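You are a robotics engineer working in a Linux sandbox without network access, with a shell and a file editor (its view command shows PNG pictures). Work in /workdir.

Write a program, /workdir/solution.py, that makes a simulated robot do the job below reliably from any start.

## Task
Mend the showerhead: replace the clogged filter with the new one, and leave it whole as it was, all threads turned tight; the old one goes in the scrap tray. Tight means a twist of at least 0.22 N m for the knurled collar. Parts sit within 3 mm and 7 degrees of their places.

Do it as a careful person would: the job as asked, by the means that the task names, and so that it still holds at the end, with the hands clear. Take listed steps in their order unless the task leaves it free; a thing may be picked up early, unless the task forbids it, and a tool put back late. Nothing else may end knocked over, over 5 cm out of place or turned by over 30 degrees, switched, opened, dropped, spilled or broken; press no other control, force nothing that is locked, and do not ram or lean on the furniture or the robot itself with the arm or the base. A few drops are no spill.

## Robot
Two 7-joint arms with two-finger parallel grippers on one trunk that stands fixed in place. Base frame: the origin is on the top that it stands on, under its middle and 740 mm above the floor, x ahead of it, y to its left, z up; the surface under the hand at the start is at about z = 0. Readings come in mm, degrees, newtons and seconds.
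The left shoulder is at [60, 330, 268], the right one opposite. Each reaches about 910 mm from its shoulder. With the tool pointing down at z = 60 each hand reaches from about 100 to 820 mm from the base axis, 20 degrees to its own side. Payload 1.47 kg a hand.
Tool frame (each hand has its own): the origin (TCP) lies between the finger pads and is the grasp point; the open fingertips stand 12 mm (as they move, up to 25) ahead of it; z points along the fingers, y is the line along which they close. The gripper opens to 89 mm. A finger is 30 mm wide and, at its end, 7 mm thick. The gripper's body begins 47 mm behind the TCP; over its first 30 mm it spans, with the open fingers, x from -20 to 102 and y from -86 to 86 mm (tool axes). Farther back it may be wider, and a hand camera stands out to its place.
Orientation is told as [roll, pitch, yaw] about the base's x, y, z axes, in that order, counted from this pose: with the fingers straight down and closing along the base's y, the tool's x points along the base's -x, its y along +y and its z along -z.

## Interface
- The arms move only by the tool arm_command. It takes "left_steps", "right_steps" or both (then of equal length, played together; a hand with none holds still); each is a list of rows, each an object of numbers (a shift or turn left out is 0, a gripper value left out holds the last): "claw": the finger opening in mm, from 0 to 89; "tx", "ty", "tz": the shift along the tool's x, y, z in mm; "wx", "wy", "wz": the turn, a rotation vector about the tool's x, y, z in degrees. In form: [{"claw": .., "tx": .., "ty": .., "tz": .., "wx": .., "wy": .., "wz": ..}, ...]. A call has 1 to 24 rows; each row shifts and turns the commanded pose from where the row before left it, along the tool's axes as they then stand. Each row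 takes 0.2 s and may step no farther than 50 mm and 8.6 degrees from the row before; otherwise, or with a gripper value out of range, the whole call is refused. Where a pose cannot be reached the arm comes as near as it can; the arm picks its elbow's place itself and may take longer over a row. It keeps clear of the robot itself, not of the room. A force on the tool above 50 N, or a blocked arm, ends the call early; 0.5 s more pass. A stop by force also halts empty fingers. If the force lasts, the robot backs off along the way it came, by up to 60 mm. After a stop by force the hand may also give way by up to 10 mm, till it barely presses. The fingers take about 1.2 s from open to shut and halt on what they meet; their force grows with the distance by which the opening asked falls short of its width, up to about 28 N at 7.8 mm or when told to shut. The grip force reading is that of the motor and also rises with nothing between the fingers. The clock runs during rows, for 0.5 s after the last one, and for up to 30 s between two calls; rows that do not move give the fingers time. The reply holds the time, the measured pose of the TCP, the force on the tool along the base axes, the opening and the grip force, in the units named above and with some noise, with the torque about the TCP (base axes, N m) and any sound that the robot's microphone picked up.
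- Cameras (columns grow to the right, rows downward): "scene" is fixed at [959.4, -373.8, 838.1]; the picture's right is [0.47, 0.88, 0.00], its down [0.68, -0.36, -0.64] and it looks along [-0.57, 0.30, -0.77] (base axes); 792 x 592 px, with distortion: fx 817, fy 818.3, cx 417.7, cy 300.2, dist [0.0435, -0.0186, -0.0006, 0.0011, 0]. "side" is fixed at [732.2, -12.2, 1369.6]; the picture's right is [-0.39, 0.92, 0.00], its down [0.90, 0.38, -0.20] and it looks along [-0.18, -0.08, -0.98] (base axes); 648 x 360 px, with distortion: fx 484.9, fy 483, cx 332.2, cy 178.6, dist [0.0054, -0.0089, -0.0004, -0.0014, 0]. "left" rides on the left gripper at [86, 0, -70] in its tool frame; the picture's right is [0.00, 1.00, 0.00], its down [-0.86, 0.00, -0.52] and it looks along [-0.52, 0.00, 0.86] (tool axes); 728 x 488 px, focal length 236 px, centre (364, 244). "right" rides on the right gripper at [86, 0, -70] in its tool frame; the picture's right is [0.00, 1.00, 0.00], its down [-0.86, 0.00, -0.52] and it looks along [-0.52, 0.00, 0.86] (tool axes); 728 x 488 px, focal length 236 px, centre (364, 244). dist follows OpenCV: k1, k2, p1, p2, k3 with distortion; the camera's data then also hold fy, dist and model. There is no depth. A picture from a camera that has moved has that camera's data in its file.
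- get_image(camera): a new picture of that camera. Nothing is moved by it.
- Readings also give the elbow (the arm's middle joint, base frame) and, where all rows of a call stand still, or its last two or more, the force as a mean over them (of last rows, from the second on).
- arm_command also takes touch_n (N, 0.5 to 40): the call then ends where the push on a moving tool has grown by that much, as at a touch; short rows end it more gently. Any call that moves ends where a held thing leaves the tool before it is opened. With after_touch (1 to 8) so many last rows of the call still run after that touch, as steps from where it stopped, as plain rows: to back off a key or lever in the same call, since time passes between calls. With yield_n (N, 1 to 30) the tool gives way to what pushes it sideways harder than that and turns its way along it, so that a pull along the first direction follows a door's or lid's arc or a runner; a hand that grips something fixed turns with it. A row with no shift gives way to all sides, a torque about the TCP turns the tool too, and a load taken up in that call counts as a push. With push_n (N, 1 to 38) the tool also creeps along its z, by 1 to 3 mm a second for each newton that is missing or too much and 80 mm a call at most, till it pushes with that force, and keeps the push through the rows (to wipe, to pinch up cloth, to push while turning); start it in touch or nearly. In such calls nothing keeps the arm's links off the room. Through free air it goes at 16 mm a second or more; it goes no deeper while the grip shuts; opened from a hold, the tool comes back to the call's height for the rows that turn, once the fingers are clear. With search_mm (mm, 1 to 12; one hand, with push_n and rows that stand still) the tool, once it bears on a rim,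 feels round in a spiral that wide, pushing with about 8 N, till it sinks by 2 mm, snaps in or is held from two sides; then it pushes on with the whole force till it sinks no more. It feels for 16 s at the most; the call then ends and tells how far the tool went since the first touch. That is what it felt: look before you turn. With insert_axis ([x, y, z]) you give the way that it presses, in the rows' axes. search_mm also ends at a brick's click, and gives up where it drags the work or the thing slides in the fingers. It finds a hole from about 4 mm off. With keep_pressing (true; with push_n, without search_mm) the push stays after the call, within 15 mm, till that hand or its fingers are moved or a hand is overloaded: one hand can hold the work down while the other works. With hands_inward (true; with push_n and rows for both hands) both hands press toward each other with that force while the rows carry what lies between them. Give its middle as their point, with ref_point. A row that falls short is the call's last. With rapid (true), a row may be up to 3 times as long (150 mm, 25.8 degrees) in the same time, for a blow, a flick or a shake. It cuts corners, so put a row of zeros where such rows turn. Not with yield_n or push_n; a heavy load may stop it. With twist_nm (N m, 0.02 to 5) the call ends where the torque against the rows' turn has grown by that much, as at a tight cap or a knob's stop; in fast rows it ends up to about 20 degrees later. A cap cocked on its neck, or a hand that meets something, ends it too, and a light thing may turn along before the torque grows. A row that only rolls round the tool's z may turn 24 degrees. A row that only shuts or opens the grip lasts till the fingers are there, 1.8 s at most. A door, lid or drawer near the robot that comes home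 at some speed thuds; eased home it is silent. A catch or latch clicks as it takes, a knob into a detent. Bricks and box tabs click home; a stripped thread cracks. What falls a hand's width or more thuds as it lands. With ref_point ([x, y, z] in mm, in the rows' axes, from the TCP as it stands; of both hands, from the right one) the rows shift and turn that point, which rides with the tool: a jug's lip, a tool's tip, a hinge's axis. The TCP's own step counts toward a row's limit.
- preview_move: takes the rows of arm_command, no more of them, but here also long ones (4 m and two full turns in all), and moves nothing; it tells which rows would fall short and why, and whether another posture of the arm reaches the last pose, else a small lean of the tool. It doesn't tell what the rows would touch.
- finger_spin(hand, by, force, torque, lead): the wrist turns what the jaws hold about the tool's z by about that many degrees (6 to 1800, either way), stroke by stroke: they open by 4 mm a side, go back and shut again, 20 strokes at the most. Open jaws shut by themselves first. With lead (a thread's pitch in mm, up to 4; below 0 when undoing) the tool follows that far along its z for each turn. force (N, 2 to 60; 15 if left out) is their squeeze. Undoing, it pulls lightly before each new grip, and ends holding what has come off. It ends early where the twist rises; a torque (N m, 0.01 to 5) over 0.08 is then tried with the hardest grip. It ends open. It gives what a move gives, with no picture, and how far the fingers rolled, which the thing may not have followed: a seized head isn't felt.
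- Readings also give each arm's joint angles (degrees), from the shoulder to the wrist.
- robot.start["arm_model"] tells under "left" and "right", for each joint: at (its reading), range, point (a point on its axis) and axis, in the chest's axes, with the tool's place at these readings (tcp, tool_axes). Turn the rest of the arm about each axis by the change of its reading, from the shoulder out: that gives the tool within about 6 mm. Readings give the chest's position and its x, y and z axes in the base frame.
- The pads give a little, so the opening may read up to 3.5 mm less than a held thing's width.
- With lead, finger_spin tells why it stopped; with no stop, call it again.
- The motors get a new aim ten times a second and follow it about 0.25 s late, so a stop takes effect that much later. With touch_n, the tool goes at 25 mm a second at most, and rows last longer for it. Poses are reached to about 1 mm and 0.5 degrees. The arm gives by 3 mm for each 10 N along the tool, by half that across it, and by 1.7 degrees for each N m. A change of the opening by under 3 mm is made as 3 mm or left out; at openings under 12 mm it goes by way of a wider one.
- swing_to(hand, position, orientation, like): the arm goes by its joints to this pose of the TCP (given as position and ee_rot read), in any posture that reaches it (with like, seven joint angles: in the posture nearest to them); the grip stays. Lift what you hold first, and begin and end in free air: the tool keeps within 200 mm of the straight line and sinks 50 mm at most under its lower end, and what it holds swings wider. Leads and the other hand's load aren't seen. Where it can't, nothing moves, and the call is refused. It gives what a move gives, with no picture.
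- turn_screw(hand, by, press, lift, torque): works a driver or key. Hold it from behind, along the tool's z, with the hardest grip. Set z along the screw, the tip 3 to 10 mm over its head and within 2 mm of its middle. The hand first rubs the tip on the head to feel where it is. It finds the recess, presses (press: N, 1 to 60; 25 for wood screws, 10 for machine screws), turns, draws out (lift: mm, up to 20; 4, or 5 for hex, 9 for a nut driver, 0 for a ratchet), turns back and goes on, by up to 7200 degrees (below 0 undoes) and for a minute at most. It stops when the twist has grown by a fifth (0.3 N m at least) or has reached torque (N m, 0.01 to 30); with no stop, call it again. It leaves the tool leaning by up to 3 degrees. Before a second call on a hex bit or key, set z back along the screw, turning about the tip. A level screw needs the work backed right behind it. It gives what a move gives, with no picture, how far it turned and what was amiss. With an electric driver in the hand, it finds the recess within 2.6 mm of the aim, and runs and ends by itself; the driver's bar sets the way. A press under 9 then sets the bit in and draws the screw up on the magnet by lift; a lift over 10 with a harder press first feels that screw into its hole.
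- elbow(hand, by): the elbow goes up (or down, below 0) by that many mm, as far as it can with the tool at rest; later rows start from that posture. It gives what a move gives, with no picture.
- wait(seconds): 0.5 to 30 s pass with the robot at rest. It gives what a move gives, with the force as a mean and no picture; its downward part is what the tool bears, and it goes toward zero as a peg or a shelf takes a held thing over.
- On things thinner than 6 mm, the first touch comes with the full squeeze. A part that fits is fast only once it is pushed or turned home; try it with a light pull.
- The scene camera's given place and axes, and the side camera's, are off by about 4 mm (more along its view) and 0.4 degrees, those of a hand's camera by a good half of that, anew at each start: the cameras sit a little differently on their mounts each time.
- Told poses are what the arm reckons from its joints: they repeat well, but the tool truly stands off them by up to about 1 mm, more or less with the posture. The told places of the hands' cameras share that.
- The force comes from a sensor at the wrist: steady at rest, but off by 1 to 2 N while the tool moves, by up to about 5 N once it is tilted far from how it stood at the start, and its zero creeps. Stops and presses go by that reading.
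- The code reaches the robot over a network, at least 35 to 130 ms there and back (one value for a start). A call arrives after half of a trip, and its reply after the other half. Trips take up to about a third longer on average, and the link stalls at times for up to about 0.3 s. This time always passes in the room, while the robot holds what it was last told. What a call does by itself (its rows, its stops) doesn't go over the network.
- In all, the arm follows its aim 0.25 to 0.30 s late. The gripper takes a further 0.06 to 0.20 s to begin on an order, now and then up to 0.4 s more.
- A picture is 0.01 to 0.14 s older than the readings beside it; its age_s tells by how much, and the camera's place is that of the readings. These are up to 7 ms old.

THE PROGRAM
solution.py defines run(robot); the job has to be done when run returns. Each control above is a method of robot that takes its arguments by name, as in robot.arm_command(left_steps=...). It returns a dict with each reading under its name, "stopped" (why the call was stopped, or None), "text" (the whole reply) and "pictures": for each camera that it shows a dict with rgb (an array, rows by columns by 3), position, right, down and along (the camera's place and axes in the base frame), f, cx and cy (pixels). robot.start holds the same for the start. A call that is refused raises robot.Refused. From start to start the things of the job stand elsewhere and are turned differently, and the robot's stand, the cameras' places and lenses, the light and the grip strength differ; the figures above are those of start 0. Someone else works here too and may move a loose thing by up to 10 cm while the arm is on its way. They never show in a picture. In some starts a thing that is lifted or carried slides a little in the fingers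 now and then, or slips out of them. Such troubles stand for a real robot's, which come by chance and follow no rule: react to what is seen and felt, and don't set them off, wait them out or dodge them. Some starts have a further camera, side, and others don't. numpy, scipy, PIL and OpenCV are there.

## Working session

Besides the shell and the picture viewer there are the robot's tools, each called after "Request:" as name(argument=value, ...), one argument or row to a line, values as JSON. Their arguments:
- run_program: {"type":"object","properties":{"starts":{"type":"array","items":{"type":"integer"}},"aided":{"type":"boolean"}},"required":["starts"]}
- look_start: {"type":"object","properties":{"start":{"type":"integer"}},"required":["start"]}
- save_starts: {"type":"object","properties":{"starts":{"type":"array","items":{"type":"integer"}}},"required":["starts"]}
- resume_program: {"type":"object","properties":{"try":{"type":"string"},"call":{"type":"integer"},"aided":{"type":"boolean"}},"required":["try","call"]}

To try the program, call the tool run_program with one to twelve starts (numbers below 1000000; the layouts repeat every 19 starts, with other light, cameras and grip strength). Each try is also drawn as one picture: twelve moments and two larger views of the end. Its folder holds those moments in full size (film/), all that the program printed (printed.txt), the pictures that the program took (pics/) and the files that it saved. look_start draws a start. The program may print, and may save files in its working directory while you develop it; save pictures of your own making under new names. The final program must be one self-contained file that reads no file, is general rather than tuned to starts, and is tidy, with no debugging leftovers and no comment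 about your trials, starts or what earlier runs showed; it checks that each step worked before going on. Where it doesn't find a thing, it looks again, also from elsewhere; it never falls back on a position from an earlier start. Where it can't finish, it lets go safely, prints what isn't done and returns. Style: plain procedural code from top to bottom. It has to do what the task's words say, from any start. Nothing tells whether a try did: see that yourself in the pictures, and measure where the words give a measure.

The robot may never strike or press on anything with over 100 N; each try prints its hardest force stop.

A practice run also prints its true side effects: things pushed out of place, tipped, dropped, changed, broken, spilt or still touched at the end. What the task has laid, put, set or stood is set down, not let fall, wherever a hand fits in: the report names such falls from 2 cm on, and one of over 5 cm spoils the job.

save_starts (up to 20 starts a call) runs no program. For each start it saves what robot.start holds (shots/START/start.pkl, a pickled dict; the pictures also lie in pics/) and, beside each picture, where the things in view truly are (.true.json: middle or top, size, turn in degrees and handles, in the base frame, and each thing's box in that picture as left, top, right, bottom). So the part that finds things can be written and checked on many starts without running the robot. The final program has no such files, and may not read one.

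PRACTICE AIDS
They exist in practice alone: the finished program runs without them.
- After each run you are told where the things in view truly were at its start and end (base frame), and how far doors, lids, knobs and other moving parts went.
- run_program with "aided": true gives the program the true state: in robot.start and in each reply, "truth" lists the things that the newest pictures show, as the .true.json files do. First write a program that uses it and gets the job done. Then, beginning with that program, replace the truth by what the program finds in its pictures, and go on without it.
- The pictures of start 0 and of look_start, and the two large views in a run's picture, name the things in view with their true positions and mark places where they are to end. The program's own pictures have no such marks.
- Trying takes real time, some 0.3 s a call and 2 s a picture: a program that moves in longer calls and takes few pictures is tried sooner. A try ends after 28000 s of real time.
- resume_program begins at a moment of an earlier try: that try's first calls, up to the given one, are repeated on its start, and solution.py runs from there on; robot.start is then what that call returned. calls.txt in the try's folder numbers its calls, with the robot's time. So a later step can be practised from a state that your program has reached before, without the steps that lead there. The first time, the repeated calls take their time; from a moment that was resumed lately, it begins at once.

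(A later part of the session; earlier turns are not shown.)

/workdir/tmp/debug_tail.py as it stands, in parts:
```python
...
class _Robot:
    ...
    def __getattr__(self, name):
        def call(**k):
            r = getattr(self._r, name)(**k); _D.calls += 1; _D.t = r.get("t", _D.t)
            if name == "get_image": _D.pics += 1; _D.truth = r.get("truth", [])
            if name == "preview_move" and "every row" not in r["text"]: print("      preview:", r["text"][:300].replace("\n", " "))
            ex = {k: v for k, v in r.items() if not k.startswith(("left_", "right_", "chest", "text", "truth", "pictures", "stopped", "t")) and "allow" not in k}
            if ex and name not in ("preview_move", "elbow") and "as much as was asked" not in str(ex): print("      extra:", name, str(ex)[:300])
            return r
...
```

```bash
cd /workdir; sed -i 's/and "allow" not in k}/and "allow" not in k and "stops so far" not in k}/' tmp/debug_tail.py; cat > tmp/v.sh <<'E'
#!/bin/bash
# v.sh run from to
sed -n '/put_together/,$p' /workdir/runs/$1/printed.txt | grep -v "preview\|make_way\|stops so far" | cut -c1-260 | sed 's/ off \[.*\] j / j /; s/ goal .* w / w /; s/\.0\([],]\)/\1/g; s/, /,/g; s/^ *//' | sed -n "${2:-1},${3:-150}p" | cut -c1-170
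E
chmod +x tmp/v.sh; tmp/v.sh 027_start16 1 50;  echo; tmp/v.sh 027_start15 1 130
```

```text
== [c141 p26 t279] put_together [] cpu 44
travel [c144 p26 t285] right [358,-128,108,0,-28,210] j [21,11,12,123,-0,73,4] elb 11
sight [c146 p27 t286] new filter right [0.68,0.68] table [354.5,-132.7,30] [0.01,-0,1] TRUE [355,-132,30] tilt 0 yaw -26.0
move [c148 p27 t293] False [356.9,-130.9,67.3,-0.2,-28,-150.1] w 53.5 
sight [c150 p28 t294] new filter right [0.64] table [354.1,-132.8,30.3] [0.01,0,1] TRUE [355,-132,30] tilt 0 yaw -26.0
travel [c155 p28 t304] right [349,-102,99,0,66,-210] j [-62,-16,133,146,-63,63,151] elb 57
Trouble: TEST DROP of new filter.
spot [c163 p32 t310] new filter 0.43 ([371,-116,17.5],[0.92,-0.38,0])
travel [c171 p32 t336] right [381,-120,101,0,45,-382] j [-46,52,72,117,-14,76,-118] elb 210
sight [c173 p33 t337] new filter right [0.57,0.61] table [366.9,-111.3,17.4] [0.88,-0.48,0] TRUE [361,-108,17] tilt 91 yaw -120.0
move [c175 p33 t345] False [376.8,-116.5,28.6,0.2,44.9,-28.6] w 53.5 
sight [c177 p34 t346] new filter right [0.61] table [366.6,-111.2,17.2] [0.88,-0.48,0.01] TRUE [361,-108,17] tilt 91 yaw -120.0
travel [c182 p34 t356] right [396,-116,116,0,-45,-29] j [-12,-7,62,148,-62,44,-51] elb 30
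grip  [c184 p35 t357] new filter [0.43,0.49] in hand [-0.8,-0.6,15.8] -41.0 change [-0.7,-0.6,-0.3] -> [405.5,-121.5,105.5] TRUE [406,-121,98] tilt 179 yaw -154.0
move [c186 p35 t362] True [396.4,-115.8,48.4,0.2,-44.9,-28.6] w 34.9 [406.5,-121.9,37.7]
sight [c189 p36 t365] new filter right [0.25,0.49] table [408.9,-121.2,34.1] [0.21,-0.18,0.96] TRUE [407,-122,30] tilt 180 yaw -153.0
travel [c193 p36 t374] right [409,-121,107,0,0,-41] j [-7,-1,38,140,2,41,-109] elb 4
sight [c195 p37 t375] new filter right [0.53,0.62] table [409.9,-124.4,30] [-0,0,1] TRUE [407,-122,30] tilt 180 yaw -153.0
move [c197 p37 t382] False [409.6,-124.6,63.2,-0.2,-0.2,-41.2] w 53.5 
sight [c199 p38 t383] new filter right [0.53] table [406.8,-121,29.9] [0.01,-0.01,-1] TRUE [407,-122,30] tilt 180 yaw -153.0
Trouble: the new filter lies otherwise than was thought.
travel [c203 p38 t392] right [404,-119,107,0,-30,-29] j [-15,-8,56,148,-43,33,-74] elb 33
sight [c205 p39 t394] new filter right [0.43,0.49] table [417.5,-128.4,30] [-0.02,0,1] TRUE [407,-122,30] tilt 180 yaw -153.0
Trouble: the new filter lies otherwise than was thought.
travel [c208 p39 t401] right [417,-128,103,0,0,-29] j [-6,0,35,140,-0,40,-122] elb 0
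sight [c210 p40 t402] new filter right [0.46,0.63] table [417.4,-129,30.9] [0.31,-0.18,-0.93] TRUE [407,-122,30] tilt 180 yaw -153.0
Trouble: the new filter lies otherwise than was thought.
travel [c213 p40 t414] right [427,-135,106,0,55,-30] j [-15,35,29,104,20,87,-143] elb 63
sight [c215 p41 t415] new filter right [0.56,0.88] table [403.7,-115.1,31] [-0.15,0.26,-0.95] TRUE [407,-122,30] tilt 180 yaw -153.0
Trouble: the new filter lies otherwise than was thought.
travel [c218 p41 t427] right [401,-110,108,0,-40,-59] j [-1,16,55,130,-53,72,-35] elb 63
sight [c220 p42 t428] new filter right [0.39,0.42] table [418.5,-136.9,30] [0,0,1] TRUE [407,-122,30] tilt 180 yaw -153.0
Trouble: the new filter lies otherwise than was thought.
travel [c223 p42 t436] right [419,-137,103,0,0,-89] j [-22,-1,50,140,1,40,-64] elb 4
sight [c225 p43 t437] new filter right [0.49,0.67] table [403.3,-131.6,30.6] [-0.14,-0.35,-0.93] TRUE [407,-122,30] tilt 180 yaw -153.0
Trouble: the new filter lies otherwise than was thought.
travel [c233 p43 t463] left [401,-137,108,0,-40,69] j [52,56,27,59,-46,103,-33] elb 43
sight [c235 p44 t464] new filter left [0.42,0.43] table [412.3,-106,30.1] [-0.01,-0,1] TRUE [407,-122,30] tilt 180 yaw -153.0
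Trouble: the new filter lies otherwise than was thought.
travel [c242 p44 t480] right [412,-106,103,0,0,-194] j [-29,3,61,138,-4,41,49] elb 13
sight [c244 p45 t481] new filter right [0.64,0.72] table [403.2,-122,30] [0,-0,1] TRUE [407,-122,30] tilt 180 yaw -153.0
Trouble: the new filter lies otherwise than was thought.
travel [c247 p45 t489] right [403,-122,103,0,0,91] j [-38,-3,69,141,5,41,116] elb 16
sight [c249 p46 t490] new filter right [0.64,0.72] table [406.6,-118,30] [-0.01,-0,1] TRUE [407,-122,30] tilt 180 yaw -153.0
move [c251 p46 t497] False [406,-117.5,63.3,-0.3,-0.1,-268.9] w 53.5 
sight [c253 p47 t498] new filter right [0.63] table [407,-122.7,29.9] [0,0.02,-1] TRUE [407,-122,30] tilt 180 yaw -153.0
Trouble: the new filter lies otherwise than was thought.
travel [c259 p47 t514] right [406,-119,107,0,-30,-74] j [-8,15,54,128,-41,68,-34] elb 58
sight [c261 p48 t515] new filter right [0.43,0.44] table [410.5,-133.3,29.9] [-0,0.02,1] TRUE [407,-122,30] tilt 180 yaw -153.0
Trouble: the new filter lies otherwise than was thought.

== [c148 p29 t292] put_together [] cpu 55
travel [c151 p29 t298] right [101,-17,108,0,-28,185] j [27,-11,40,148,36,61,37] elb 36
Trouble: the new filter is not where it was expected.
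spot [c157 p34 t300] new filter 0.41 ([125,79,30],[0,0,1])
travel [c163 p34 t316] right [128,80,108,0,-28,200] j [22,19,50,123,8,62,48] elb 67
sight [c165 p35 t317] new filter right [0.68,0.68] table [124.5,75.6,30] [-0.01,-0,1] TRUE [125,76,30] tilt 0 yaw 67.0
move [c167 p35 t324] False [127.3,75.8,68.2,0,-27.8,199.8] w 54.1 
sight [c169 p36 t326] new filter right [0.66] table [123.9,75.3,30.1] [-0.01,-0,1] TRUE [125,76,30] tilt 0 yaw 67.0
travel [c174 p36 t336] right [376,-96,99,0,66,120] j [-87,-30,149,122,-39,77,145] elb 67
Trouble: TEST DROP of new filter.
spot [c182 p40 t342] new filter 0.59 ([405,-154,30],[0,0,1])
travel [c186 p40 t353] right [405,-154,103,0,0,155] j [-86,10,112,144,-14,41,63] elb 48
sight [c188 p41 t354] new filter right [0.64,0.67] table [404.8,-152,30] [0,-0,1] TRUE [404,-152,30] tilt 0 yaw -12.0
move [c190 p41 t360] False [404.7,-151.9,62.8,0,0.2,154.8] w 54.1 
sight [c192 p42 t362] new filter right [0.66] table [404.1,-151.8,30] [0,-0,1] TRUE [404,-152,30] tilt 0 yaw -12.0
travel [c198 p42 t372] right [235,-231,191,0,0,155] j [-136,61,168,166,-11,75,66] elb 68
grip  [c200 p43 t374] new filter [0.66,0.66] in hand [-0.7,-0,32.9] 0.3 change [-0.1,-0,-0.1] -> [234.7,-231,158.9] TRUE [235,-232,159] tilt 0 yaw -12.0
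move [c202 p43 t383] True [275.4,-250.1,107,0,0.5,154.8] w 33.7 [275,-249.9,74.1]
sight [c205 p44 t386] new filter right [0.69,0.68] head [274.9,-249.9,74.1] [0,-0,1] TRUE [276,-250,74] tilt 0 yaw -12.0
travel [c210 p44 t394] right [254,-105,101,0,-28,200] j [-98,1,140,139,10,68,16] elb 2
sight [c212 p45 t395] disc right [0.95] table [250.6,-105.9,4.5] [0,0,1] TRUE [250,-106,5] tilt 0 yaw -56.0
move [c214 p45 t401] False [253.1,-104.7,29.7,-0.1,-27.8,200.1] w 53.6 
sight [c216 p46 t402] disc right [0.84] table [250.3,-106.1,4.5] [0.01,0,1] TRUE [250,-106,5] tilt 0 yaw -56.0
travel [c220 p46 t411] right [304,-89,99,0,66,140] j [-77,-17,155,139,-51,74,153] elb 35
Trouble: TEST DROP of disc.
spot [c228 p50 t417] disc 0.58 ([292,-82,4.5],[0,0,1])
travel [c232 p50 t430] right [293,-81,100,0,-15,200] j [-65,7,109,141,-1,55,26] elb 35
sight [c234 p51 t431] disc right [0.95] table [292.4,-81.3,4.5] [-0,-0,1] TRUE [292,-81,5] tilt 180 yaw -167.0
move [c236 p51 t437] False [293.7,-80.8,28.4,-0.2,-15.2,200.5] w 53.6 
sight [c238 p52 t438] disc right [0.93] table [292.5,-81.1,4.5] [0.01,0,1] TRUE [292,-81,5] tilt 180 yaw -167.0
travel [c243 p52 t447] right [234,-265,157,0,-15,200] j [-141,44,162,162,-11,76,11] elb 71
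grip  [c245 p53 t448] disc [0.86,0.87] in hand [4.8,-0,23.9] -14.9 change [-0.5,-0,0.5] -> [233.2,-265.7,132] TRUE [234,-266,132] tilt 180 yaw -166.0
sight [c247 p54 t451] new filter right [0.6,0.71] head [278.9,-247.5,84.5] [0.25,0.02,0.97] TRUE [276,-250,74] tilt 0 yaw -12.0
Trouble: the new filter does not sit in its place.
travel [c251 p54 t458] right [253,-106,104,0,-15,160] j [-110,19,150,156,5,48,58] elb 49
grip  [c253 p55 t460] disc [0.93,0.94] in hand [5.1,-0,23.4] -14.9 change [0.3,-0,-0.5] -> [251.7,-107.1,80.1] TRUE [252,-107,80] tilt 180 yaw 153.0
move [c255 p55 t466] True [252.6,-106.2,28.5,0.2,-14.8,160.5] w 35.5 [251.6,-105.9,4.5]
sight [c258 p56 t468] disc right [0.94] table [251.7,-105.9,4.5] [0.01,-0,1] 
travel [c263 p56 t477] right [282,-247,162,0,-30,185] j [-119,21,136,143,-5,81,21] elb 77
sight [c265 p57 t478] new filter right [0.75,0.76] head [275.1,-250.5,73.9] [-0.01,-0,1] 
move [c267 p57 t483] False [278,-250.1,111.8,0.2,-29.9,184.4] w 53.6 
travel [c273 p57 t491] right [234,-253,196,0,-30,184] j [-143,30,161,148,-0,89,18] elb 53
grip  [c275 p58 t492] new filter [0.64,0.62] in hand [15.8,-0.1,34] -30.3 change [-0.5,-0.1,-0.3] -> [230.1,-253.1,159.2] 
move [c277 p58 t502] True [278,-249.5,111.5,0,-30.3,184.5] w 34.0 [274.5,-249.7,74.2]
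sight [c280 p59 t504] new filter right [0.72,0.69] head [272.8,-250.1,73.8] [0,-0,1] 
travel [c284 p59 t512] right [253,-106,100,0,-15,160] j [-111,18,151,156,6,47,57] elb 44
sight [c286 p60 t513] disc right [0.82] table [251.7,-105.8,4.5] [-0,0,1] 
move [c288 p60 t519] False [252.3,-106.3,28.4,0.2,-15,160.4] w 53.6 
sight [c290 p61 t520] disc right [0.94] table [251.6,-106,4.5] [0,-0,1] 
travel [c295 p61 t528] right [233,-235,157,0,-15,160] j [-142,46,160,164,-4,72,47] elb 78
grip  [c297 p62 t530] disc [0.93,0.92] in hand [5.4,-0,23.6] -14.9 change [-0.2,-0,0.2] -> [231.9,-234.8,132.7] TRUE [232,-235,133] tilt 180 yaw 153.0
sight [c299 p63 t532] new filter right [0.79,0.82] head [275.8,-249.8,73.9] [-0,0,1] TRUE [276,-250,74] tilt 0 yaw -12.0
move [c301 p63 t538] True [277.1,-250.4,125.7,-0.1,-14.6,160.4] w 35.5 [276.4,-250.1,101.5]
sight [c304 p64 t541] disc right [0.91] head [276.6,-250.2,101.5] [0.01,-0,1] TRUE [276,-250,102] tilt 180 yaw 153.0
travel [c309 p64 t549] right [372,-344,100,0,-28,230] j [-128,2,137,141,-21,64,-27] elb 6
sight [c311 p65 t550] face right [0.62,0.62] table [369.9,-345.7,15.2] [0,-0,1] TRUE [370,-346,15] tilt 0 yaw -57.0
move [c313 p65 t559] False [372.1,-343.6,39.6,0.3,-27.9,230.3] w 62.4 
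sight [c315 p66 t560] face right [0.3] table [370.2,-345.7,15.1] [0,-0,1] TRUE [370,-346,15] tilt 0 yaw -57.0
Trouble: the jaws did not shut on the face.
travel [c321 p66 t571] right [372,-348,100,0,-28,125] j [-136,2,121,141,18,63,29] elb 9
sight [c323 p67 t572] face right [0.73] table [370.1,-346.4,15.2] [0,0,1] TRUE [370,-346,15] tilt 0 yaw -57.0
move [c325 p67 t578] False [372.6,-348.9,39.4,0,-27.9,125.4] w 63.2 
sight [c327 p68 t579] face right [0.27] table [370.1,-346.4,15.2] [0,0,1] TRUE [370,-346,15] tilt 0 yaw -57.0
Trouble: the jaws did not shut on the face.
travel [c333 p68 t588] right [371,-349,100,0,-28,110] j [-142,8,124,146,19,57,41] elb 34
sight [c335 p69 t589] face right [0.67,0.67] table [370.2,-346.7,15.2] [0,0,1] TRUE [370,-346,15] tilt 0 yaw -57.0
move [c337 p69 t598] False [371,-349.3,39.3,0.1,-28.1,110.2] w 62.4 
sight [c339 p70 t599] face right [0.29] table [370.2,-346.7,15.2] [0,0,1] TRUE [370,-346,15] tilt 0 yaw -57.0
Trouble: the jaws did not shut on the face.
travel [c346 p70 t610] right [369,-349,100,0,-28,65] j [-164,24,144,164,25,35,76] elb 71
sight [c348 p71 t611] face right [0.62,0.62] table [369.9,-346.6,15.2] [0,0,1] TRUE [370,-346,15] tilt 0 yaw -57.0
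move [c350 p71 t619] False [369.2,-349.4,39.8,-0.2,-28.3,65.3] w 63.2 
sight [c352 p72 t620] face right [0.29] table [369.9,-346.6,15.2] [0,0,1] TRUE [370,-346,15] tilt 0 yaw -57.0
Trouble: the jaws did not shut on the face.
travel [c360 p72 t632] right [369,-349,100,0,-28,65] j [-173,21,154,163,32,36,71] elb 48
sight [c362 p73 t634] face right [0.59,0.59] table [376.2,-343.1,15.1] [-0,-0,1] TRUE [376,-343,15] tilt 0 yaw -55.0
move [c364 p73 t642] False [375.8,-345.7,39.9,0,-27.8,65.4] w 62.4 
sight [c366 p74 t643] face right [0.28] table [376.2,-343.1,15.1] [-0,-0,1] TRUE [376,-343,15] tilt 0 yaw -55.0
Trouble: the jaws did not shut on the face.
travel [c374 p74 t659] right [377,-341,100,0,-28,245] j [-127,5,139,144,-29,61,-33] elb 16
sight [c376 p75 t660] face right [0.65,0.65] table [381.8,-339.5,15.2] [0,0,1] TRUE [382,-339,15] tilt 0 yaw -54.0
move [c378 p75 t668] False [383.3,-336.9,38.8,0,-28.1,245.5] w 63.2 
sight [c380 p76 t669] face right [0.35] table [381.7,-339.4,14.9] [0,0,1] TRUE [382,-339,15] tilt 0 yaw -54.0
Trouble: the jaws did not shut on the face.
travel [c386 p76 t679] right [383,-337,100,0,-28,245] j [-121,4,134,143,-28,61,-34] elb 13
sight [c388 p77 t680] face right [0.63,0.63] table [381.4,-341.5,15.2] [-0,0,1] TRUE [381,-342,15] tilt 0 yaw -55.0
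move [c390 p77 t688] False [382.4,-339.2,39.4,-0.1,-28.2,245.3] w 63.2 
sight [c392 p78 t689] face right [0.28] table [381.4,-341.5,15.2] [-0,0,1] TRUE [381,-342,15] tilt 0 yaw -55.0
Trouble: the jaws did not shut on the face.
travel [c398 p78 t699] right [383,-339,100,0,-28,230] j [-120,-1,130,139,-19,64,-28] elb 4
sight [c400 p79 t700] face right [0.66,0.66] table [381.4,-341.5,15.2] [0,-0,1] TRUE [381,-342,15] tilt 0 yaw -55.0
move [c402 p79 t708] False [382.7,-339,38.9,0.1,-28.2,230.2] w 63.2 
sight [c404 p80 t710] face right [0.33] table [382.8,-338.5,15.3] [-0.01,-0.01,1] TRUE [381,-342,15] tilt 0 yaw -55.0
move [c405 p80 t711] False [385.1,-336.4,39.2,0.2,-28.1,230.2] w 63.2 
sight [c407 p81 t712] face right [0.34] table [385.1,-338.9,15.5] [-0.02,-0.02,1] TRUE [381,-342,15] tilt 0 yaw -55.0
Trouble: the jaws did not shut on the face.
travel [c413 p81 t724] right [387,-341,100,0,-28,125] j [-131,-2,118,138,22,64,26] elb 11
sight [c415 p82 t725] face right [0.7] table [379.7,-342.5,15.2] [0,-0,1] TRUE [379,-342,15] tilt 0 yaw -56.0
move [c417 p82 t731] False [381.8,-344.7,39.7,-0.1,-28,125.5] w 62.7 
sight [c419 p83 t732] face right [0.3] table [379.7,-342.5,15.2] [0,-0,1] TRUE [379,-342,15] tilt 0 yaw -56.0
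Trouble: the jaws did not shut on the face.
travel [c425 p83 t742] right [381,-345,100,0,-28,110] j [-132,8,116,144,19,57,42] elb 34
sight [c427 p84 t743] face right [0.7,0.7] table [380.4,-339.7,15.3] [0,0,1] TRUE [380,-339,15] tilt 0 yaw -55.0
move [c429 p84 t752] False [381.3,-342.1,39.3,0,-28.1,110.3] w 63.6 
sight [c431 p85 t753] face right [0.28] table [380.4,-339.7,15.3] [0,0,1] TRUE [380,-339,15] tilt 0 yaw -55.0
Trouble: the jaws did not shut on the face.
travel [c438 p85 t764] right [379,-342,100,0,-28,65] j [-157,23,139,163,24,33,78] elb 75
sight [c440 p86 t765] face right [0.61,0.61] table [380.2,-339.5,15.2] [0,0,1] TRUE [380,-339,15] tilt 0 yaw -55.0
move [c442 p86 t773] False [379.5,-342.2,39.3,-0.1,-28.2,65] w 63.2 
sight [c444 p87 t774] face right [0.28] table [380.2,-339.5,15.2] [0,0,1] TRUE [380,-339,15] tilt 0 yaw -55.0
Trouble: the jaws did not shut on the face.
travel [c451 p87 t785] right [379,-342,100,0,-28,65] j [-161,22,144,163,27,34,76] elb 66
sight [c453 p88 t786] face right [0.59,0.59] table [383.6,-337.6,15.2] [0,0,1] TRUE [384,-337,15] tilt 0 yaw -55.0
move [c455 p88 t794] False [382.5,-340.2,39.6,-0.2,-27.8,65.6] w 63.2 
sight [c457 p89 t795] face right [0.26] table [383.6,-337.6,15.2] [0,0,1] TRUE [384,-337,15] tilt 0 yaw -55.0
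Trouble: the jaws did not shut on the face.
travel [c465 p89 t811] right [384,-335,100,0,-28,260] j [-127,8,141,148,-37,58,-39] elb 27
sight [c467 p90 t812] face right [0.64,0.63] table [385.4,-335.5,15.1] [-0,0,1] TRUE [385,-336,15] tilt 0 yaw -55.0
move [c469 p90 t821] False [386,-332.9,39.6,0.1,-27.9,260.2] w 62.4 
sight [c471 p91 t822] face right [0.34] table [385.6,-336.1,15] [-0,0,1] TRUE [385,-336,15] tilt 0 yaw -55.0
Trouble: the jaws did not shut on the face.
travel [c477 p91 t831] right [387,-334,100,0,-28,245] j [-127,2,140,142,-27,60,-34] elb 8
sight [c479 p92 t832] face right [0.64,0.64] table [385.5,-335.5,15.1] [-0,0,1] TRUE [385,-336,15] tilt 0 yaw -55.0
move [c481 p92 t840] False [386.4,-333.3,39.4,0.2,-28,245] w 63.2 
sight [c483 p93 t841] face right [0.31] table [385.7,-335.7,14.9] [-0,0,1] TRUE [385,-336,15] tilt 0 yaw -55.0
Trouble: the jaws did not shut on the face.
travel [c489 p93 t851] right [387,-333,100,0,-28,245] j [-122,3,135,142,-27,61,-34] elb 9
sight [c491 p94 t852] face right [0.66,0.66] table [385.7,-336,15.1] [-0,-0,1] TRUE [386,-336,15] tilt 0 yaw -54.0
move [c493 p94 t861] False [386.6,-333.3,39.4,-0.3,-28.1,245.6] w 62.7 
sight [c495 p95 t862] face right [0.31] table [386.1,-335.8,15] [-0,0,1] TRUE [386,-336,15] tilt 0 yaw -54.0
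```

```bash
cd /workdir; ls tmp tmp/src runs | head -120; wc -l tmp/src/*; cat tmp/build.sh
```

```text
runs:
002_start2
003_start2
004_start2
005_start2
006_start2
007_start0
008_start0
009_start0
010_start0
011_start0
012_start0
013_start0
014_start0
015_start0
016_start0
017_start0
017_start2
018_start2
019_start2
020_start2
021_start0
021_start2
022_start1
022_start3
022_start4
022_start5
022_start6
022_start7
023_start0
024_start1
024_start10
024_start4
024_start6
024_start8
024_start9
025_start10
026_start11
026_start12
026_start14
027_start13
027_start15
027_start16

tmp:
a.png
b.png
build.sh
debug_tail.py
dev.py
drop_tail.py
e1.py
e2.py
e3.py
e4.py
e5.py
e6.py
e7.py
ed.py
exp_keep.py
exp_mount.py
exp_round.py
g1.py
g2.py
g3.py
g4.py
geo.py
lib.py
log.sh
m.py
m0.png
m1.png
m2.png
m3.png
mk_resume.py
mont.py
o1.txt
o2.txt
rep.py
resume_tail.py
src
t_arm.py
t_col.py
t_col2.py
t_col3.py
t_dims.py
t_dims2.py
t_elb.py
t_fit.py
t_grip.py
t_hand.py
t_inhand.py
t_kin.py
t_mask.py
t_place.py
t_plan.py
t_real.py
t_sight.py
t_slide.py
t_start.py
t_tcp.py
t_wall.py
t_x.py
v.sh

tmp/src:
10_head.py
20_plan.py
30_see.py
40_move.py
50_find.py
60_carry.py
70_job.py
  136 tmp/src/10_head.py
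  227 tmp/src/20_plan.py
  383 tmp/src/30_see.py
  184 tmp/src/40_move.py
  185 tmp/src/50_find.py
  266 tmp/src/60_carry.py
  200 tmp/src/70_job.py
 1581 total
#!/bin/bash
cd /workdir
cat tmp/src/[0-9]*.py > solution.py
for f in "$@"; do cat tmp/$f.py >> solution.py; done
python3 -m py_compile solution.py && python3 -m pyflakes solution.py 2>/dev/null | head; wc -l solution.py
```

```bash
cd /workdir; cat tmp/src/10_head.py tmp/src/20_plan.py
```

```text
"""Replace the showerhead's clogged filter. Lengths are in mm, angles in degrees, forces in N.

A pose is [x, y, z, roll, pitch, yaw] of the TCP in the base frame; a pitch above zero raises the hand's camera.
"""
from itertools import product
from types import SimpleNamespace

import cv2
import numpy as np
from scipy.optimize import least_squares
from scipy.spatial.transform import Rotation

UP = np.array([0.0, 0.0, 1.0])
TOOL_DOWN = np.diag([-1.0, 1.0, -1.0])
SHOULDER = {"left": np.array([60.0, 330.0, 268.0]), "right": np.array([60.0, -330.0, 268.0])}
OTHER = {"left": "right", "right": "left"}

# Maps of the table: corner, cell size and number of cells each way.
CORNER, CELL, CELLS = np.array([-900.0, -1100.0]), 4.0, 550
MARGINS = (3, 10, 22)
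BLOCKED = 1000.0

# Colours as log(red / green) and log(blue / green) under a light that shows the mat in its own colour.
COLOURS = {"mat": (-0.23, -0.19), "grey": (0.0, 0.0), "wood": (0.21, -0.32), "blue": (-0.44, 0.43),
           "red": (1.0, -0.06), "cream": (0.05, -0.09), "orange": (0.47, -0.45), "brown": (0.14, -0.17)}

# The parts are round, and their heights count from their middles. width: between the pads; grip: where the fingertips
# reach down to; solids: (bore, radius, from, to); rings: the edges that show, (radius, height); paint: rings of its colour;
# dots: radii of the circles of holes on its top. In the showerhead, its middle is at the height entry as it meets the
# part below it, and at the height seat when it is home; there it shows from the height bare on.
FILTER = dict(radius=18, height=60, width=35, grip=9, entry=111, seat=74, bare=9, dots=[],
              solids=[(0, 17.5, -30, 22), (0, 5, 22, 30)],
              rings=[(16.8, 22), (17.4, 14.8), (17.8, -22.4), (18, -30), (3.8, 29.1)],
              paint=[(11, 22), (17.8, 19), (17.8, -27), (2, 30), (5, 26)])
SHAPES = {
    "collar": SimpleNamespace(
        radius=29, height=20.5, width=57, grip=-7.5, entry=121.7, seat=79, bare=-11, colour=None, dots=[], paint=[],
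        solids=[(26.2, 28.9, -10.2, 10.2), (22.5, 26.2, 8, 10.2)],
        rings=[(27.4, 10.2), (22.5, 10.2), (28.6, -9.9), (26.2, -10.2)]),
    "face": SimpleNamespace(
        radius=24.5, height=30.5, width=44, grip=-3.5, entry=121.3, seat=96.2, bare=-4, colour="grey",
        dots=[5.05, 11.07, 17.06], paint=[(8, 15.2), (14, 15.2), (22, 8), (22, -4), (22, -15.2)],
        solids=[(0, 22.1, -11, 15.2), (0, 24.7, -15.2, -11)],
        rings=[(20.6, 14.9), (24.6, -10.9), (24.7, -14.8), (19, -15.2)]),
    "disc": SimpleNamespace(
        radius=18, height=9, width=35, grip=-3.5, entry=108.5, seat=101.5, bare=-5, colour="orange",
        dots=[12.7], paint=[(9, 4.5), (16.5, 4.5), (17.8, 0), (9, -4.5), (16.5, -4.5)],
        solids=[(0, 18, -4.5, 4.5)], rings=[(18, 4.2), (5.5, 3.5), (18, -4), (5.5, -3.5)]),
    "old filter": SimpleNamespace(colour="brown", **FILTER),
    "new filter": SimpleNamespace(colour="blue", **FILTER),
}
STACK = ("new filter", "disc", "face", "collar")
THREAD_START, THREAD_PITCH, STROKE_OPENING, TIGHT = 85, 2, 68, 0.4
PLATE_TOP, TRAY_FLOOR, TRAY_RIM, CLUTTER_TOP = 10, 4, 28, 265
SILL_TOP, WINDOW_DEPTH = 380, 70
LEAFLET_HALF_WIDTH, LEAFLET_HALF_DEPTH, LEAFLET_TOP, LEAFLET_SLOPE = 210, 96, 265, 1.73

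job = SimpleNamespace()


class Trouble(Exception):
    """A step did not work, and may be tried again."""


class GiveUp(Exception):
    """The job cannot be finished."""


def unit(v):
    return v / np.maximum(np.linalg.norm(v, axis=-1, keepdims=True), 1e-9)


def dot(a, b):
    return (a * b).sum(-1)


def heading(degrees):
    a = np.radians(degrees)
    return np.stack([np.cos(a), np.sin(a), 0 * a], -1)


def bearing(v):
    return np.degrees(np.arctan2(v[..., 1], v[..., 0]))


def wrapped(degrees):
    return (degrees + 180) % 360 - 180


def angle_between(a, b):
    return np.degrees(np.arccos(np.clip(dot(a, b), -1, 1)))


def turn(yaw):
    return Rotation.from_euler("z", yaw, degrees=True).as_matrix()


def tool_axes(pose):
    return Rotation.from_euler("xyz", np.asarray(pose)[..., 3:], degrees=True).as_matrix() @ TOOL_DOWN


def poses_at(points, pitch, yaw):
    return np.stack(np.broadcast_arrays(*np.atleast_2d(points).T, 0.0, pitch, yaw), -1)


def raised(pose, by):
    return pose + np.multiply.outer(by, [0, 0, 1, 0, 0, 0])


def ring(radius, z=0.0, count=16):
    return radius * heading(np.arange(count) * 360 / count) + z * UP


def spread(centre, reach, step, axes=np.eye(3)[:2]):
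    """A square of points around a centre."""
    span = np.arange(-reach, reach + 0.1, step)
    return centre + np.stack(np.meshgrid(span, span), -1).reshape(-1, 2) @ axes


def frame_of(axis, toward):
    """Axes whose z is the given axis and whose x points as nearly as it can toward a direction."""
    y = unit(np.cross(axis, toward + np.array([1e-4, 2e-4, 0])))
    return np.stack([np.cross(y, axis), y, axis], -1)


def body_points(name, axis, margin=0):
    """Points on the rims of a part, from its middle."""
    rims = [ring(radius + margin, z) for _, radius, *ends in SHAPES[name].solids for z in ends]
    return np.vstack(rims) @ frame_of(axis, UP).T


def support(name, axis):
    """How far a part reaches below its middle."""
    return -body_points(name, axis)[:, 2].min()


# ---------------------------------------------------------------- the robot's shape and the room around it

def fingertip(width):
    """How far the fingertips stand ahead of the TCP at this opening."""
    return np.sqrt(55 ** 2 - (width / 2 - 9) ** 2) - 30


def lowest_finger(pose, width):
    """The height of the fingers' lowest corner."""
    pitch = np.radians(pose[..., 4])
    return pose[..., 2] - fingertip(width) * np.cos(pitch) - 15 * abs(np.sin(pitch))


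def clear_height(pose):
    """The height from which on a hand or its load passes over the parts near this pose."""
    return np.where(np.linalg.norm(pose[..., :2] - job.head[:2], axis=-1) < 105, 128.0, 75.0)


def hand_boxes(width):
    """The hand as boxes (low corner, high corner) in the tool's axes: four for the fingers, two for their links."""
    half, end = width / 2, fingertip(width)
    boxes = []
    for x, inner, outer, back, front in ((15, half, half + 8, end - 18, end), (15, half, half + 14, end - 45, end - 18),
                                         (18, half * 0.8, max(58, half + 42), -90, end - 45)):
        boxes += [((-x, side * inner, back), (x, side * outer, front)) for side in (1, -1)]
    return boxes + [((-36, -58, -150), (36, 58, -55)), ((30, -16, -110), (104, 16, -58)),
                    ((-60, -22, -125), (-25, 22, -75)), ((-42, -42, -200), (42, 42, -150))]


def box_points(low, high, step=20):
    counts = [int(np.ceil(abs(b - a) / step)) + 1 for a, b in zip(low, high)]
    index = np.indices(counts).reshape(3, -1).T
    last = np.array(counts) - 1
    outside = ((index == 0) | (index == last)).any(1)
    return np.array(low) + index[outside] / last * (np.array(high) - low)


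def ball_gaps(balls, others):
    """The distances between each of some balls (x, y, z, radius) and each of some others."""
    gaps = np.linalg.norm(balls[..., None, :3] - others[:, :3], axis=-1)
    return gaps - balls[..., None, 3] - others[:, 3]


def arm_model(hand, poses):
    """For poses reached with the elbow up: the arm's balls, and its leeway to the joints' limits and the columns.

    The first ball is the elbow, the first five cover the upper arm, the next five the forearm, the rest the hand.
    """
    axes = tool_axes(poses)
    x, y, z = np.moveaxis(axes, -1, 0)
    centre = poses[:, :3] - 247 * z - SHOULDER[hand]
    wrist = centre
    for _ in range(5):
        out = unit(wrist * [1, 1, 0])
        across = np.cross(UP, out)
        span = np.linalg.norm(wrist, axis=1)
        fit = np.clip(span, 100, 648)
        upper = np.arctan2(dot(wrist, out), wrist[:, 2]) - np.arccos((fit ** 2 - 34716) / (595.4 * fit))
        fore = upper + np.arccos((fit ** 2 - 211967) / 209104) + np.radians(12.75)
        forearm = np.sin(fore)[:, None] * out + np.cos(fore)[:, None] * UP
        hinge = np.cross(forearm, z)
        bend = np.degrees(np.arctan2(dot(hinge, across), dot(forearm, z)))
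        hinge = unit(hinge + 0.05 * across)
        offset = unit(np.cross(z, hinge))
        wrist = centre - 76 * offset
    elbow, side = 297.7 * (np.sin(upper)[:, None] * out + np.cos(upper)[:, None] * UP), np.sign(SHOULDER[hand][1])
    outer, hinge = side * across, side * hinge
    balls = [(elbow, 58), (elbow + 85 * outer, 52), (0.65 * elbow, 60), (0.3 * elbow - 75 * outer, 52), (-75 * outer, 58),
             (wrist - 270 * forearm + 40 * outer, 68), (wrist - 190 * forearm, 55),
             (wrist - 100 * forearm + 45 * hinge, 52), (wrist + 55 * hinge, 55), (wrist - 25 * hinge, 55),
             (centre, 55), (centre + 80 * z, 52), (centre + 155 * z, 72), (centre + 220 * z, 62),
             (centre + 175 * z + 45 * y, 45), (centre + 175 * z - 45 * y, 45), (centre + 172 * z + 85 * x, 30)]
    balls = np.stack([np.c_[p + SHOULDER[hand], np.full(len(p), r)] for p, r in balls], 1)
    columns = [[*shoulder[:2], height, 62] for shoulder in SHOULDER.values() for height in (30, 80, 130, 180, 230)]
    columns = np.array(columns + [[*SHOULDER[OTHER[hand]][:2], 250, 105]])
    leeway = [(640 - span) / 2, (span - 140) / 2, (166 - angle_between(x, offset)) / 3, 2 * (bend - 4),
              165 - np.abs(bearing(out)), 120 - np.degrees(upper), (60 + np.degrees(upper)) / 3, dot(wrist, out) - 100,
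              ball_gaps(balls[:, 10:], columns).min((1, 2)) / 2]
    return balls, np.min(leeway, axis=0)


def cell_of(points):
    return np.clip(np.rint((np.asarray(points)[..., :2] - CORNER) / CELL).astype(np.int32), 0, CELLS - 1)


def map_at(grid, points):
    cell = cell_of(points)
    return grid[cell[..., 0], cell[..., 1]]


def cell_centres():
    return (CORNER + CELL * np.indices((CELLS, CELLS)).transpose(1, 2, 0)).astype(np.float32)


def grown(grid, by):
    size = 2 * int(np.ceil(by / CELL)) + 1
    return cv2.dilate(grid, cv2.getStructuringElement(cv2.MORPH_ELLIPSE, (size, size)))


def in_axes_of(place, points):
    """Coordinates of points along and across a thing that stands at place = (x, y, yaw)."""
    local = (points[..., :2] - place[:2]) @ turn(place[2])[:2, :2]
    return local[..., 0], local[..., 1]


def stand_heights():
    """Heights of the robot's own mast and columns."""
    x, y = cell_centres().transpose(2, 0, 1)
    heights = 70.0 * (np.hypot(x, y) < 47)
    heights[(x > -108) & (x < 70) & (abs(y) < 29)] = 116
    pole = (x < 22) & (x > -260) & (abs(y) < 23)
    heights[pole] = np.maximum(heights, 116 + (22 - x) / 0.26)[pole]
    for shoulder in SHOULDER.values():
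        away = np.hypot(x - shoulder[0], y - shoulder[1])
        heights[(x > -45) & (x < 60) & (abs(y - shoulder[1]) < 30)] = 75
        heights[away < 65] = np.maximum(heights, 12)[away < 65]
        heights[away < 50] = 200
    return heights.astype(np.float32)


def set_room(heights):
    """Keeps the heights of what stands fixed, grown by each margin."""
    job.room = {m: grown(np.where(heights > 0, heights + m, 0).astype(np.float32), m) for m in MARGINS + (55,)}


def height_map(margin, skip):
    """The room's heights with the showerhead, the tray and the loose parts put in, but for those in skip."""
    posts = []
    if job.head is not None and "head" not in skip:
        posts = [(job.head, 32, 112)] + [(job.head, 65, PLATE_TOP)] * (margin > MARGINS[0])
    for name, part in job.parts.items():
        if part.where in ("table", "tray") and name not in skip:
            posts += [(centre, radius, top) for centre, radius, top in outline_posts(name, part)]
    heights = job.room[margin].copy()
    for centre, radius, top in posts:
        (i, j), n = cell_of(centre), int((radius + margin) / CELL) + 1
        patch = np.s_[max(i - n, 0):i + n + 1, max(j - n, 0):j + n + 1]
        inside = np.linalg.norm(job.cells[patch] - centre[:2], axis=-1) < radius + margin
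        heights[patch] = np.maximum(heights[patch], inside * (top + margin))
    if job.tray is not None:
        (i, j), n = cell_of(job.tray), int((85 + margin) / CELL)
        patch = np.s_[max(i - n, 0):i + n + 1, max(j - n, 0):j + n + 1]
        u, v = in_axes_of(job.tray, job.cells[patch])
        rim = abs(np.maximum(abs(u) - 63, abs(v) - 48)) < 2 + margin
        heights[patch] = np.maximum(heights[patch], rim * (TRAY_RIM + margin))
    return heights


def outline_posts(name, part):
    """Upright cylinders (middle, radius, top) that cover a part however it lies."""
    shape = SHAPES[name]
    upright = abs(part.axis[2])
    lying = np.sqrt(max(0, 1 - upright ** 2))
    top = part.centre[2] + upright * shape.height / 2 + lying * shape.radius
    reach = lying * max(shape.height / 2 - shape.radius / 2, 0) * unit(part.axis * [1, 1, 0])
    return [(part.centre + side * reach, shape.radius + 3 * lying, top) for side in (1, -1)]


def pose_costs(hand, poses, width, skip=(), load=None):
    """0 for poses with plenty of room, more for tight ones, BLOCKED for those that hit something or are out of reach."""
    poses = np.atleast_2d(poses)
    balls, leeway = arm_model(hand, poses)
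    costs = np.where(leeway < 0, BLOCKED, np.clip(16 - leeway, 0, None) / 4)
    links = balls[:, 5:11]
    costs[(links[..., 2] < np.maximum(map_at(job.room[55], links), 75)).any(1)] = BLOCKED
    inside = map_at(job.inside, balls[:, 8:]).min(1)
    costs += 3 * (inside < 30) + BLOCKED * (inside < -120)
    if job.wall is not None:
        over_sill = balls[..., 2] - balls[..., 3] > SILL_TOP
        gap = (job.wall[3] - balls[..., :3] @ job.wall[:3] - balls[..., 3] + WINDOW_DEPTH * over_sill).min(1)
        costs += np.clip(45 - gap, 0, None) / 4 + BLOCKED * (gap < 0)
    live = np.flatnonzero(costs < BLOCKED)
    boxes = [box_points(*box) for box in hand_boxes(width)] + ([load] if load is not None else [])
    fingers = sum(len(points) for points in boxes[:4])
    points = poses[live, None, :3] + np.vstack(boxes) @ tool_axes(poses[live]).transpose(0, 2, 1)
    cell, z = cell_of(points), points[..., 2]
    costs[live] += BLOCKED * ((z[:, :fingers] < -2).any(1) | (z[:, fingers:] < 5).any(1))
    for margin, cost in zip(MARGINS, (BLOCKED, 4, 1)):
        heights = height_map(margin, skip)[cell[..., 0], cell[..., 1]]
        costs[live] += cost * ((heights > 0) & (z < heights)).any(1)
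    return np.minimum(costs, BLOCKED)


def arm_gaps(hand, poses, other_poses):
    """The least distance between this arm at any of the poses and the other arm, for each of its poses."""
    mine = arm_model(hand, np.atleast_2d(poses))[0].reshape(-1, 4)
    return np.array([ball_gaps(balls, mine).min() for balls in arm_model(OTHER[hand], np.atleast_2d(other_poses))[0]])


def between(corners, step, degrees):
    """Poses along straight lines through the corners, the first one left out."""
    poses = []
    for a, b in zip(corners, corners[1:]):
        count = int(np.ceil(max(np.linalg.norm((b - a)[:3]) / step, np.linalg.norm((b - a)[3:]) / degrees, 1)))
        poses += [a + (b - a) * (i + 1) / count for i in range(count)]
    return np.array(poses)


def plan_routes(hand, goal, width, load=None, mind_other=False):
    """Clear ways from where the hand is to the goal, as lists of corner poses, the best first."""
    start, found = job.aim[hand], []
    turns = [t for t in wrapped(goal[5] - start[5]) + np.array([-360, 0, 360]) if abs(t) < 420]
    for scatter in (0, 120, 260, 400):
        for turning, lift, shape in product(turns, (0, 30, 70, 130, 200, 300), range(4)):
            end, top = np.r_[goal[:5], start[5] + turning], max(start[2], goal[2]) + lift
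            a, b = raised(start, top - start[2]), raised(end, top - end[2])
            via = (a + b) / 2
            if scatter:
                via += job.dice.uniform(-1, 1, 6) * [scatter, scatter, 0, 0, 0, (abs(turning) + scatter / 3) / 2]
                via[3:5] *= job.dice.integers(2)
            route = [start, *([a, via, b], [a, via], [via, b], [via])[shape], end]
            poses = between(route, 15, 8)
            if (arm_model(hand, poses[len(poses) // 6:])[1] < 0).any():
                continue
            costs = pose_costs(hand, poses, width, load=load)
            leaving = np.argmax(costs < BLOCKED)
            if leaving > 6 or (costs[leaving:] >= BLOCKED).any():
                continue
            if mind_other and arm_gaps(OTHER[hand], job.aim[OTHER[hand]], poses[3:]).min(initial=99) < 10:
                continue
            found.append((len(costs) + 2 * costs[leaving:].sum() + 20 * leaving, costs[leaving:].max(), route))
        found.sort(key=lambda item: item[0])
        if found and (found[0][1] < 4 or scatter):
            break
    return [route for _, _, route in found]
```

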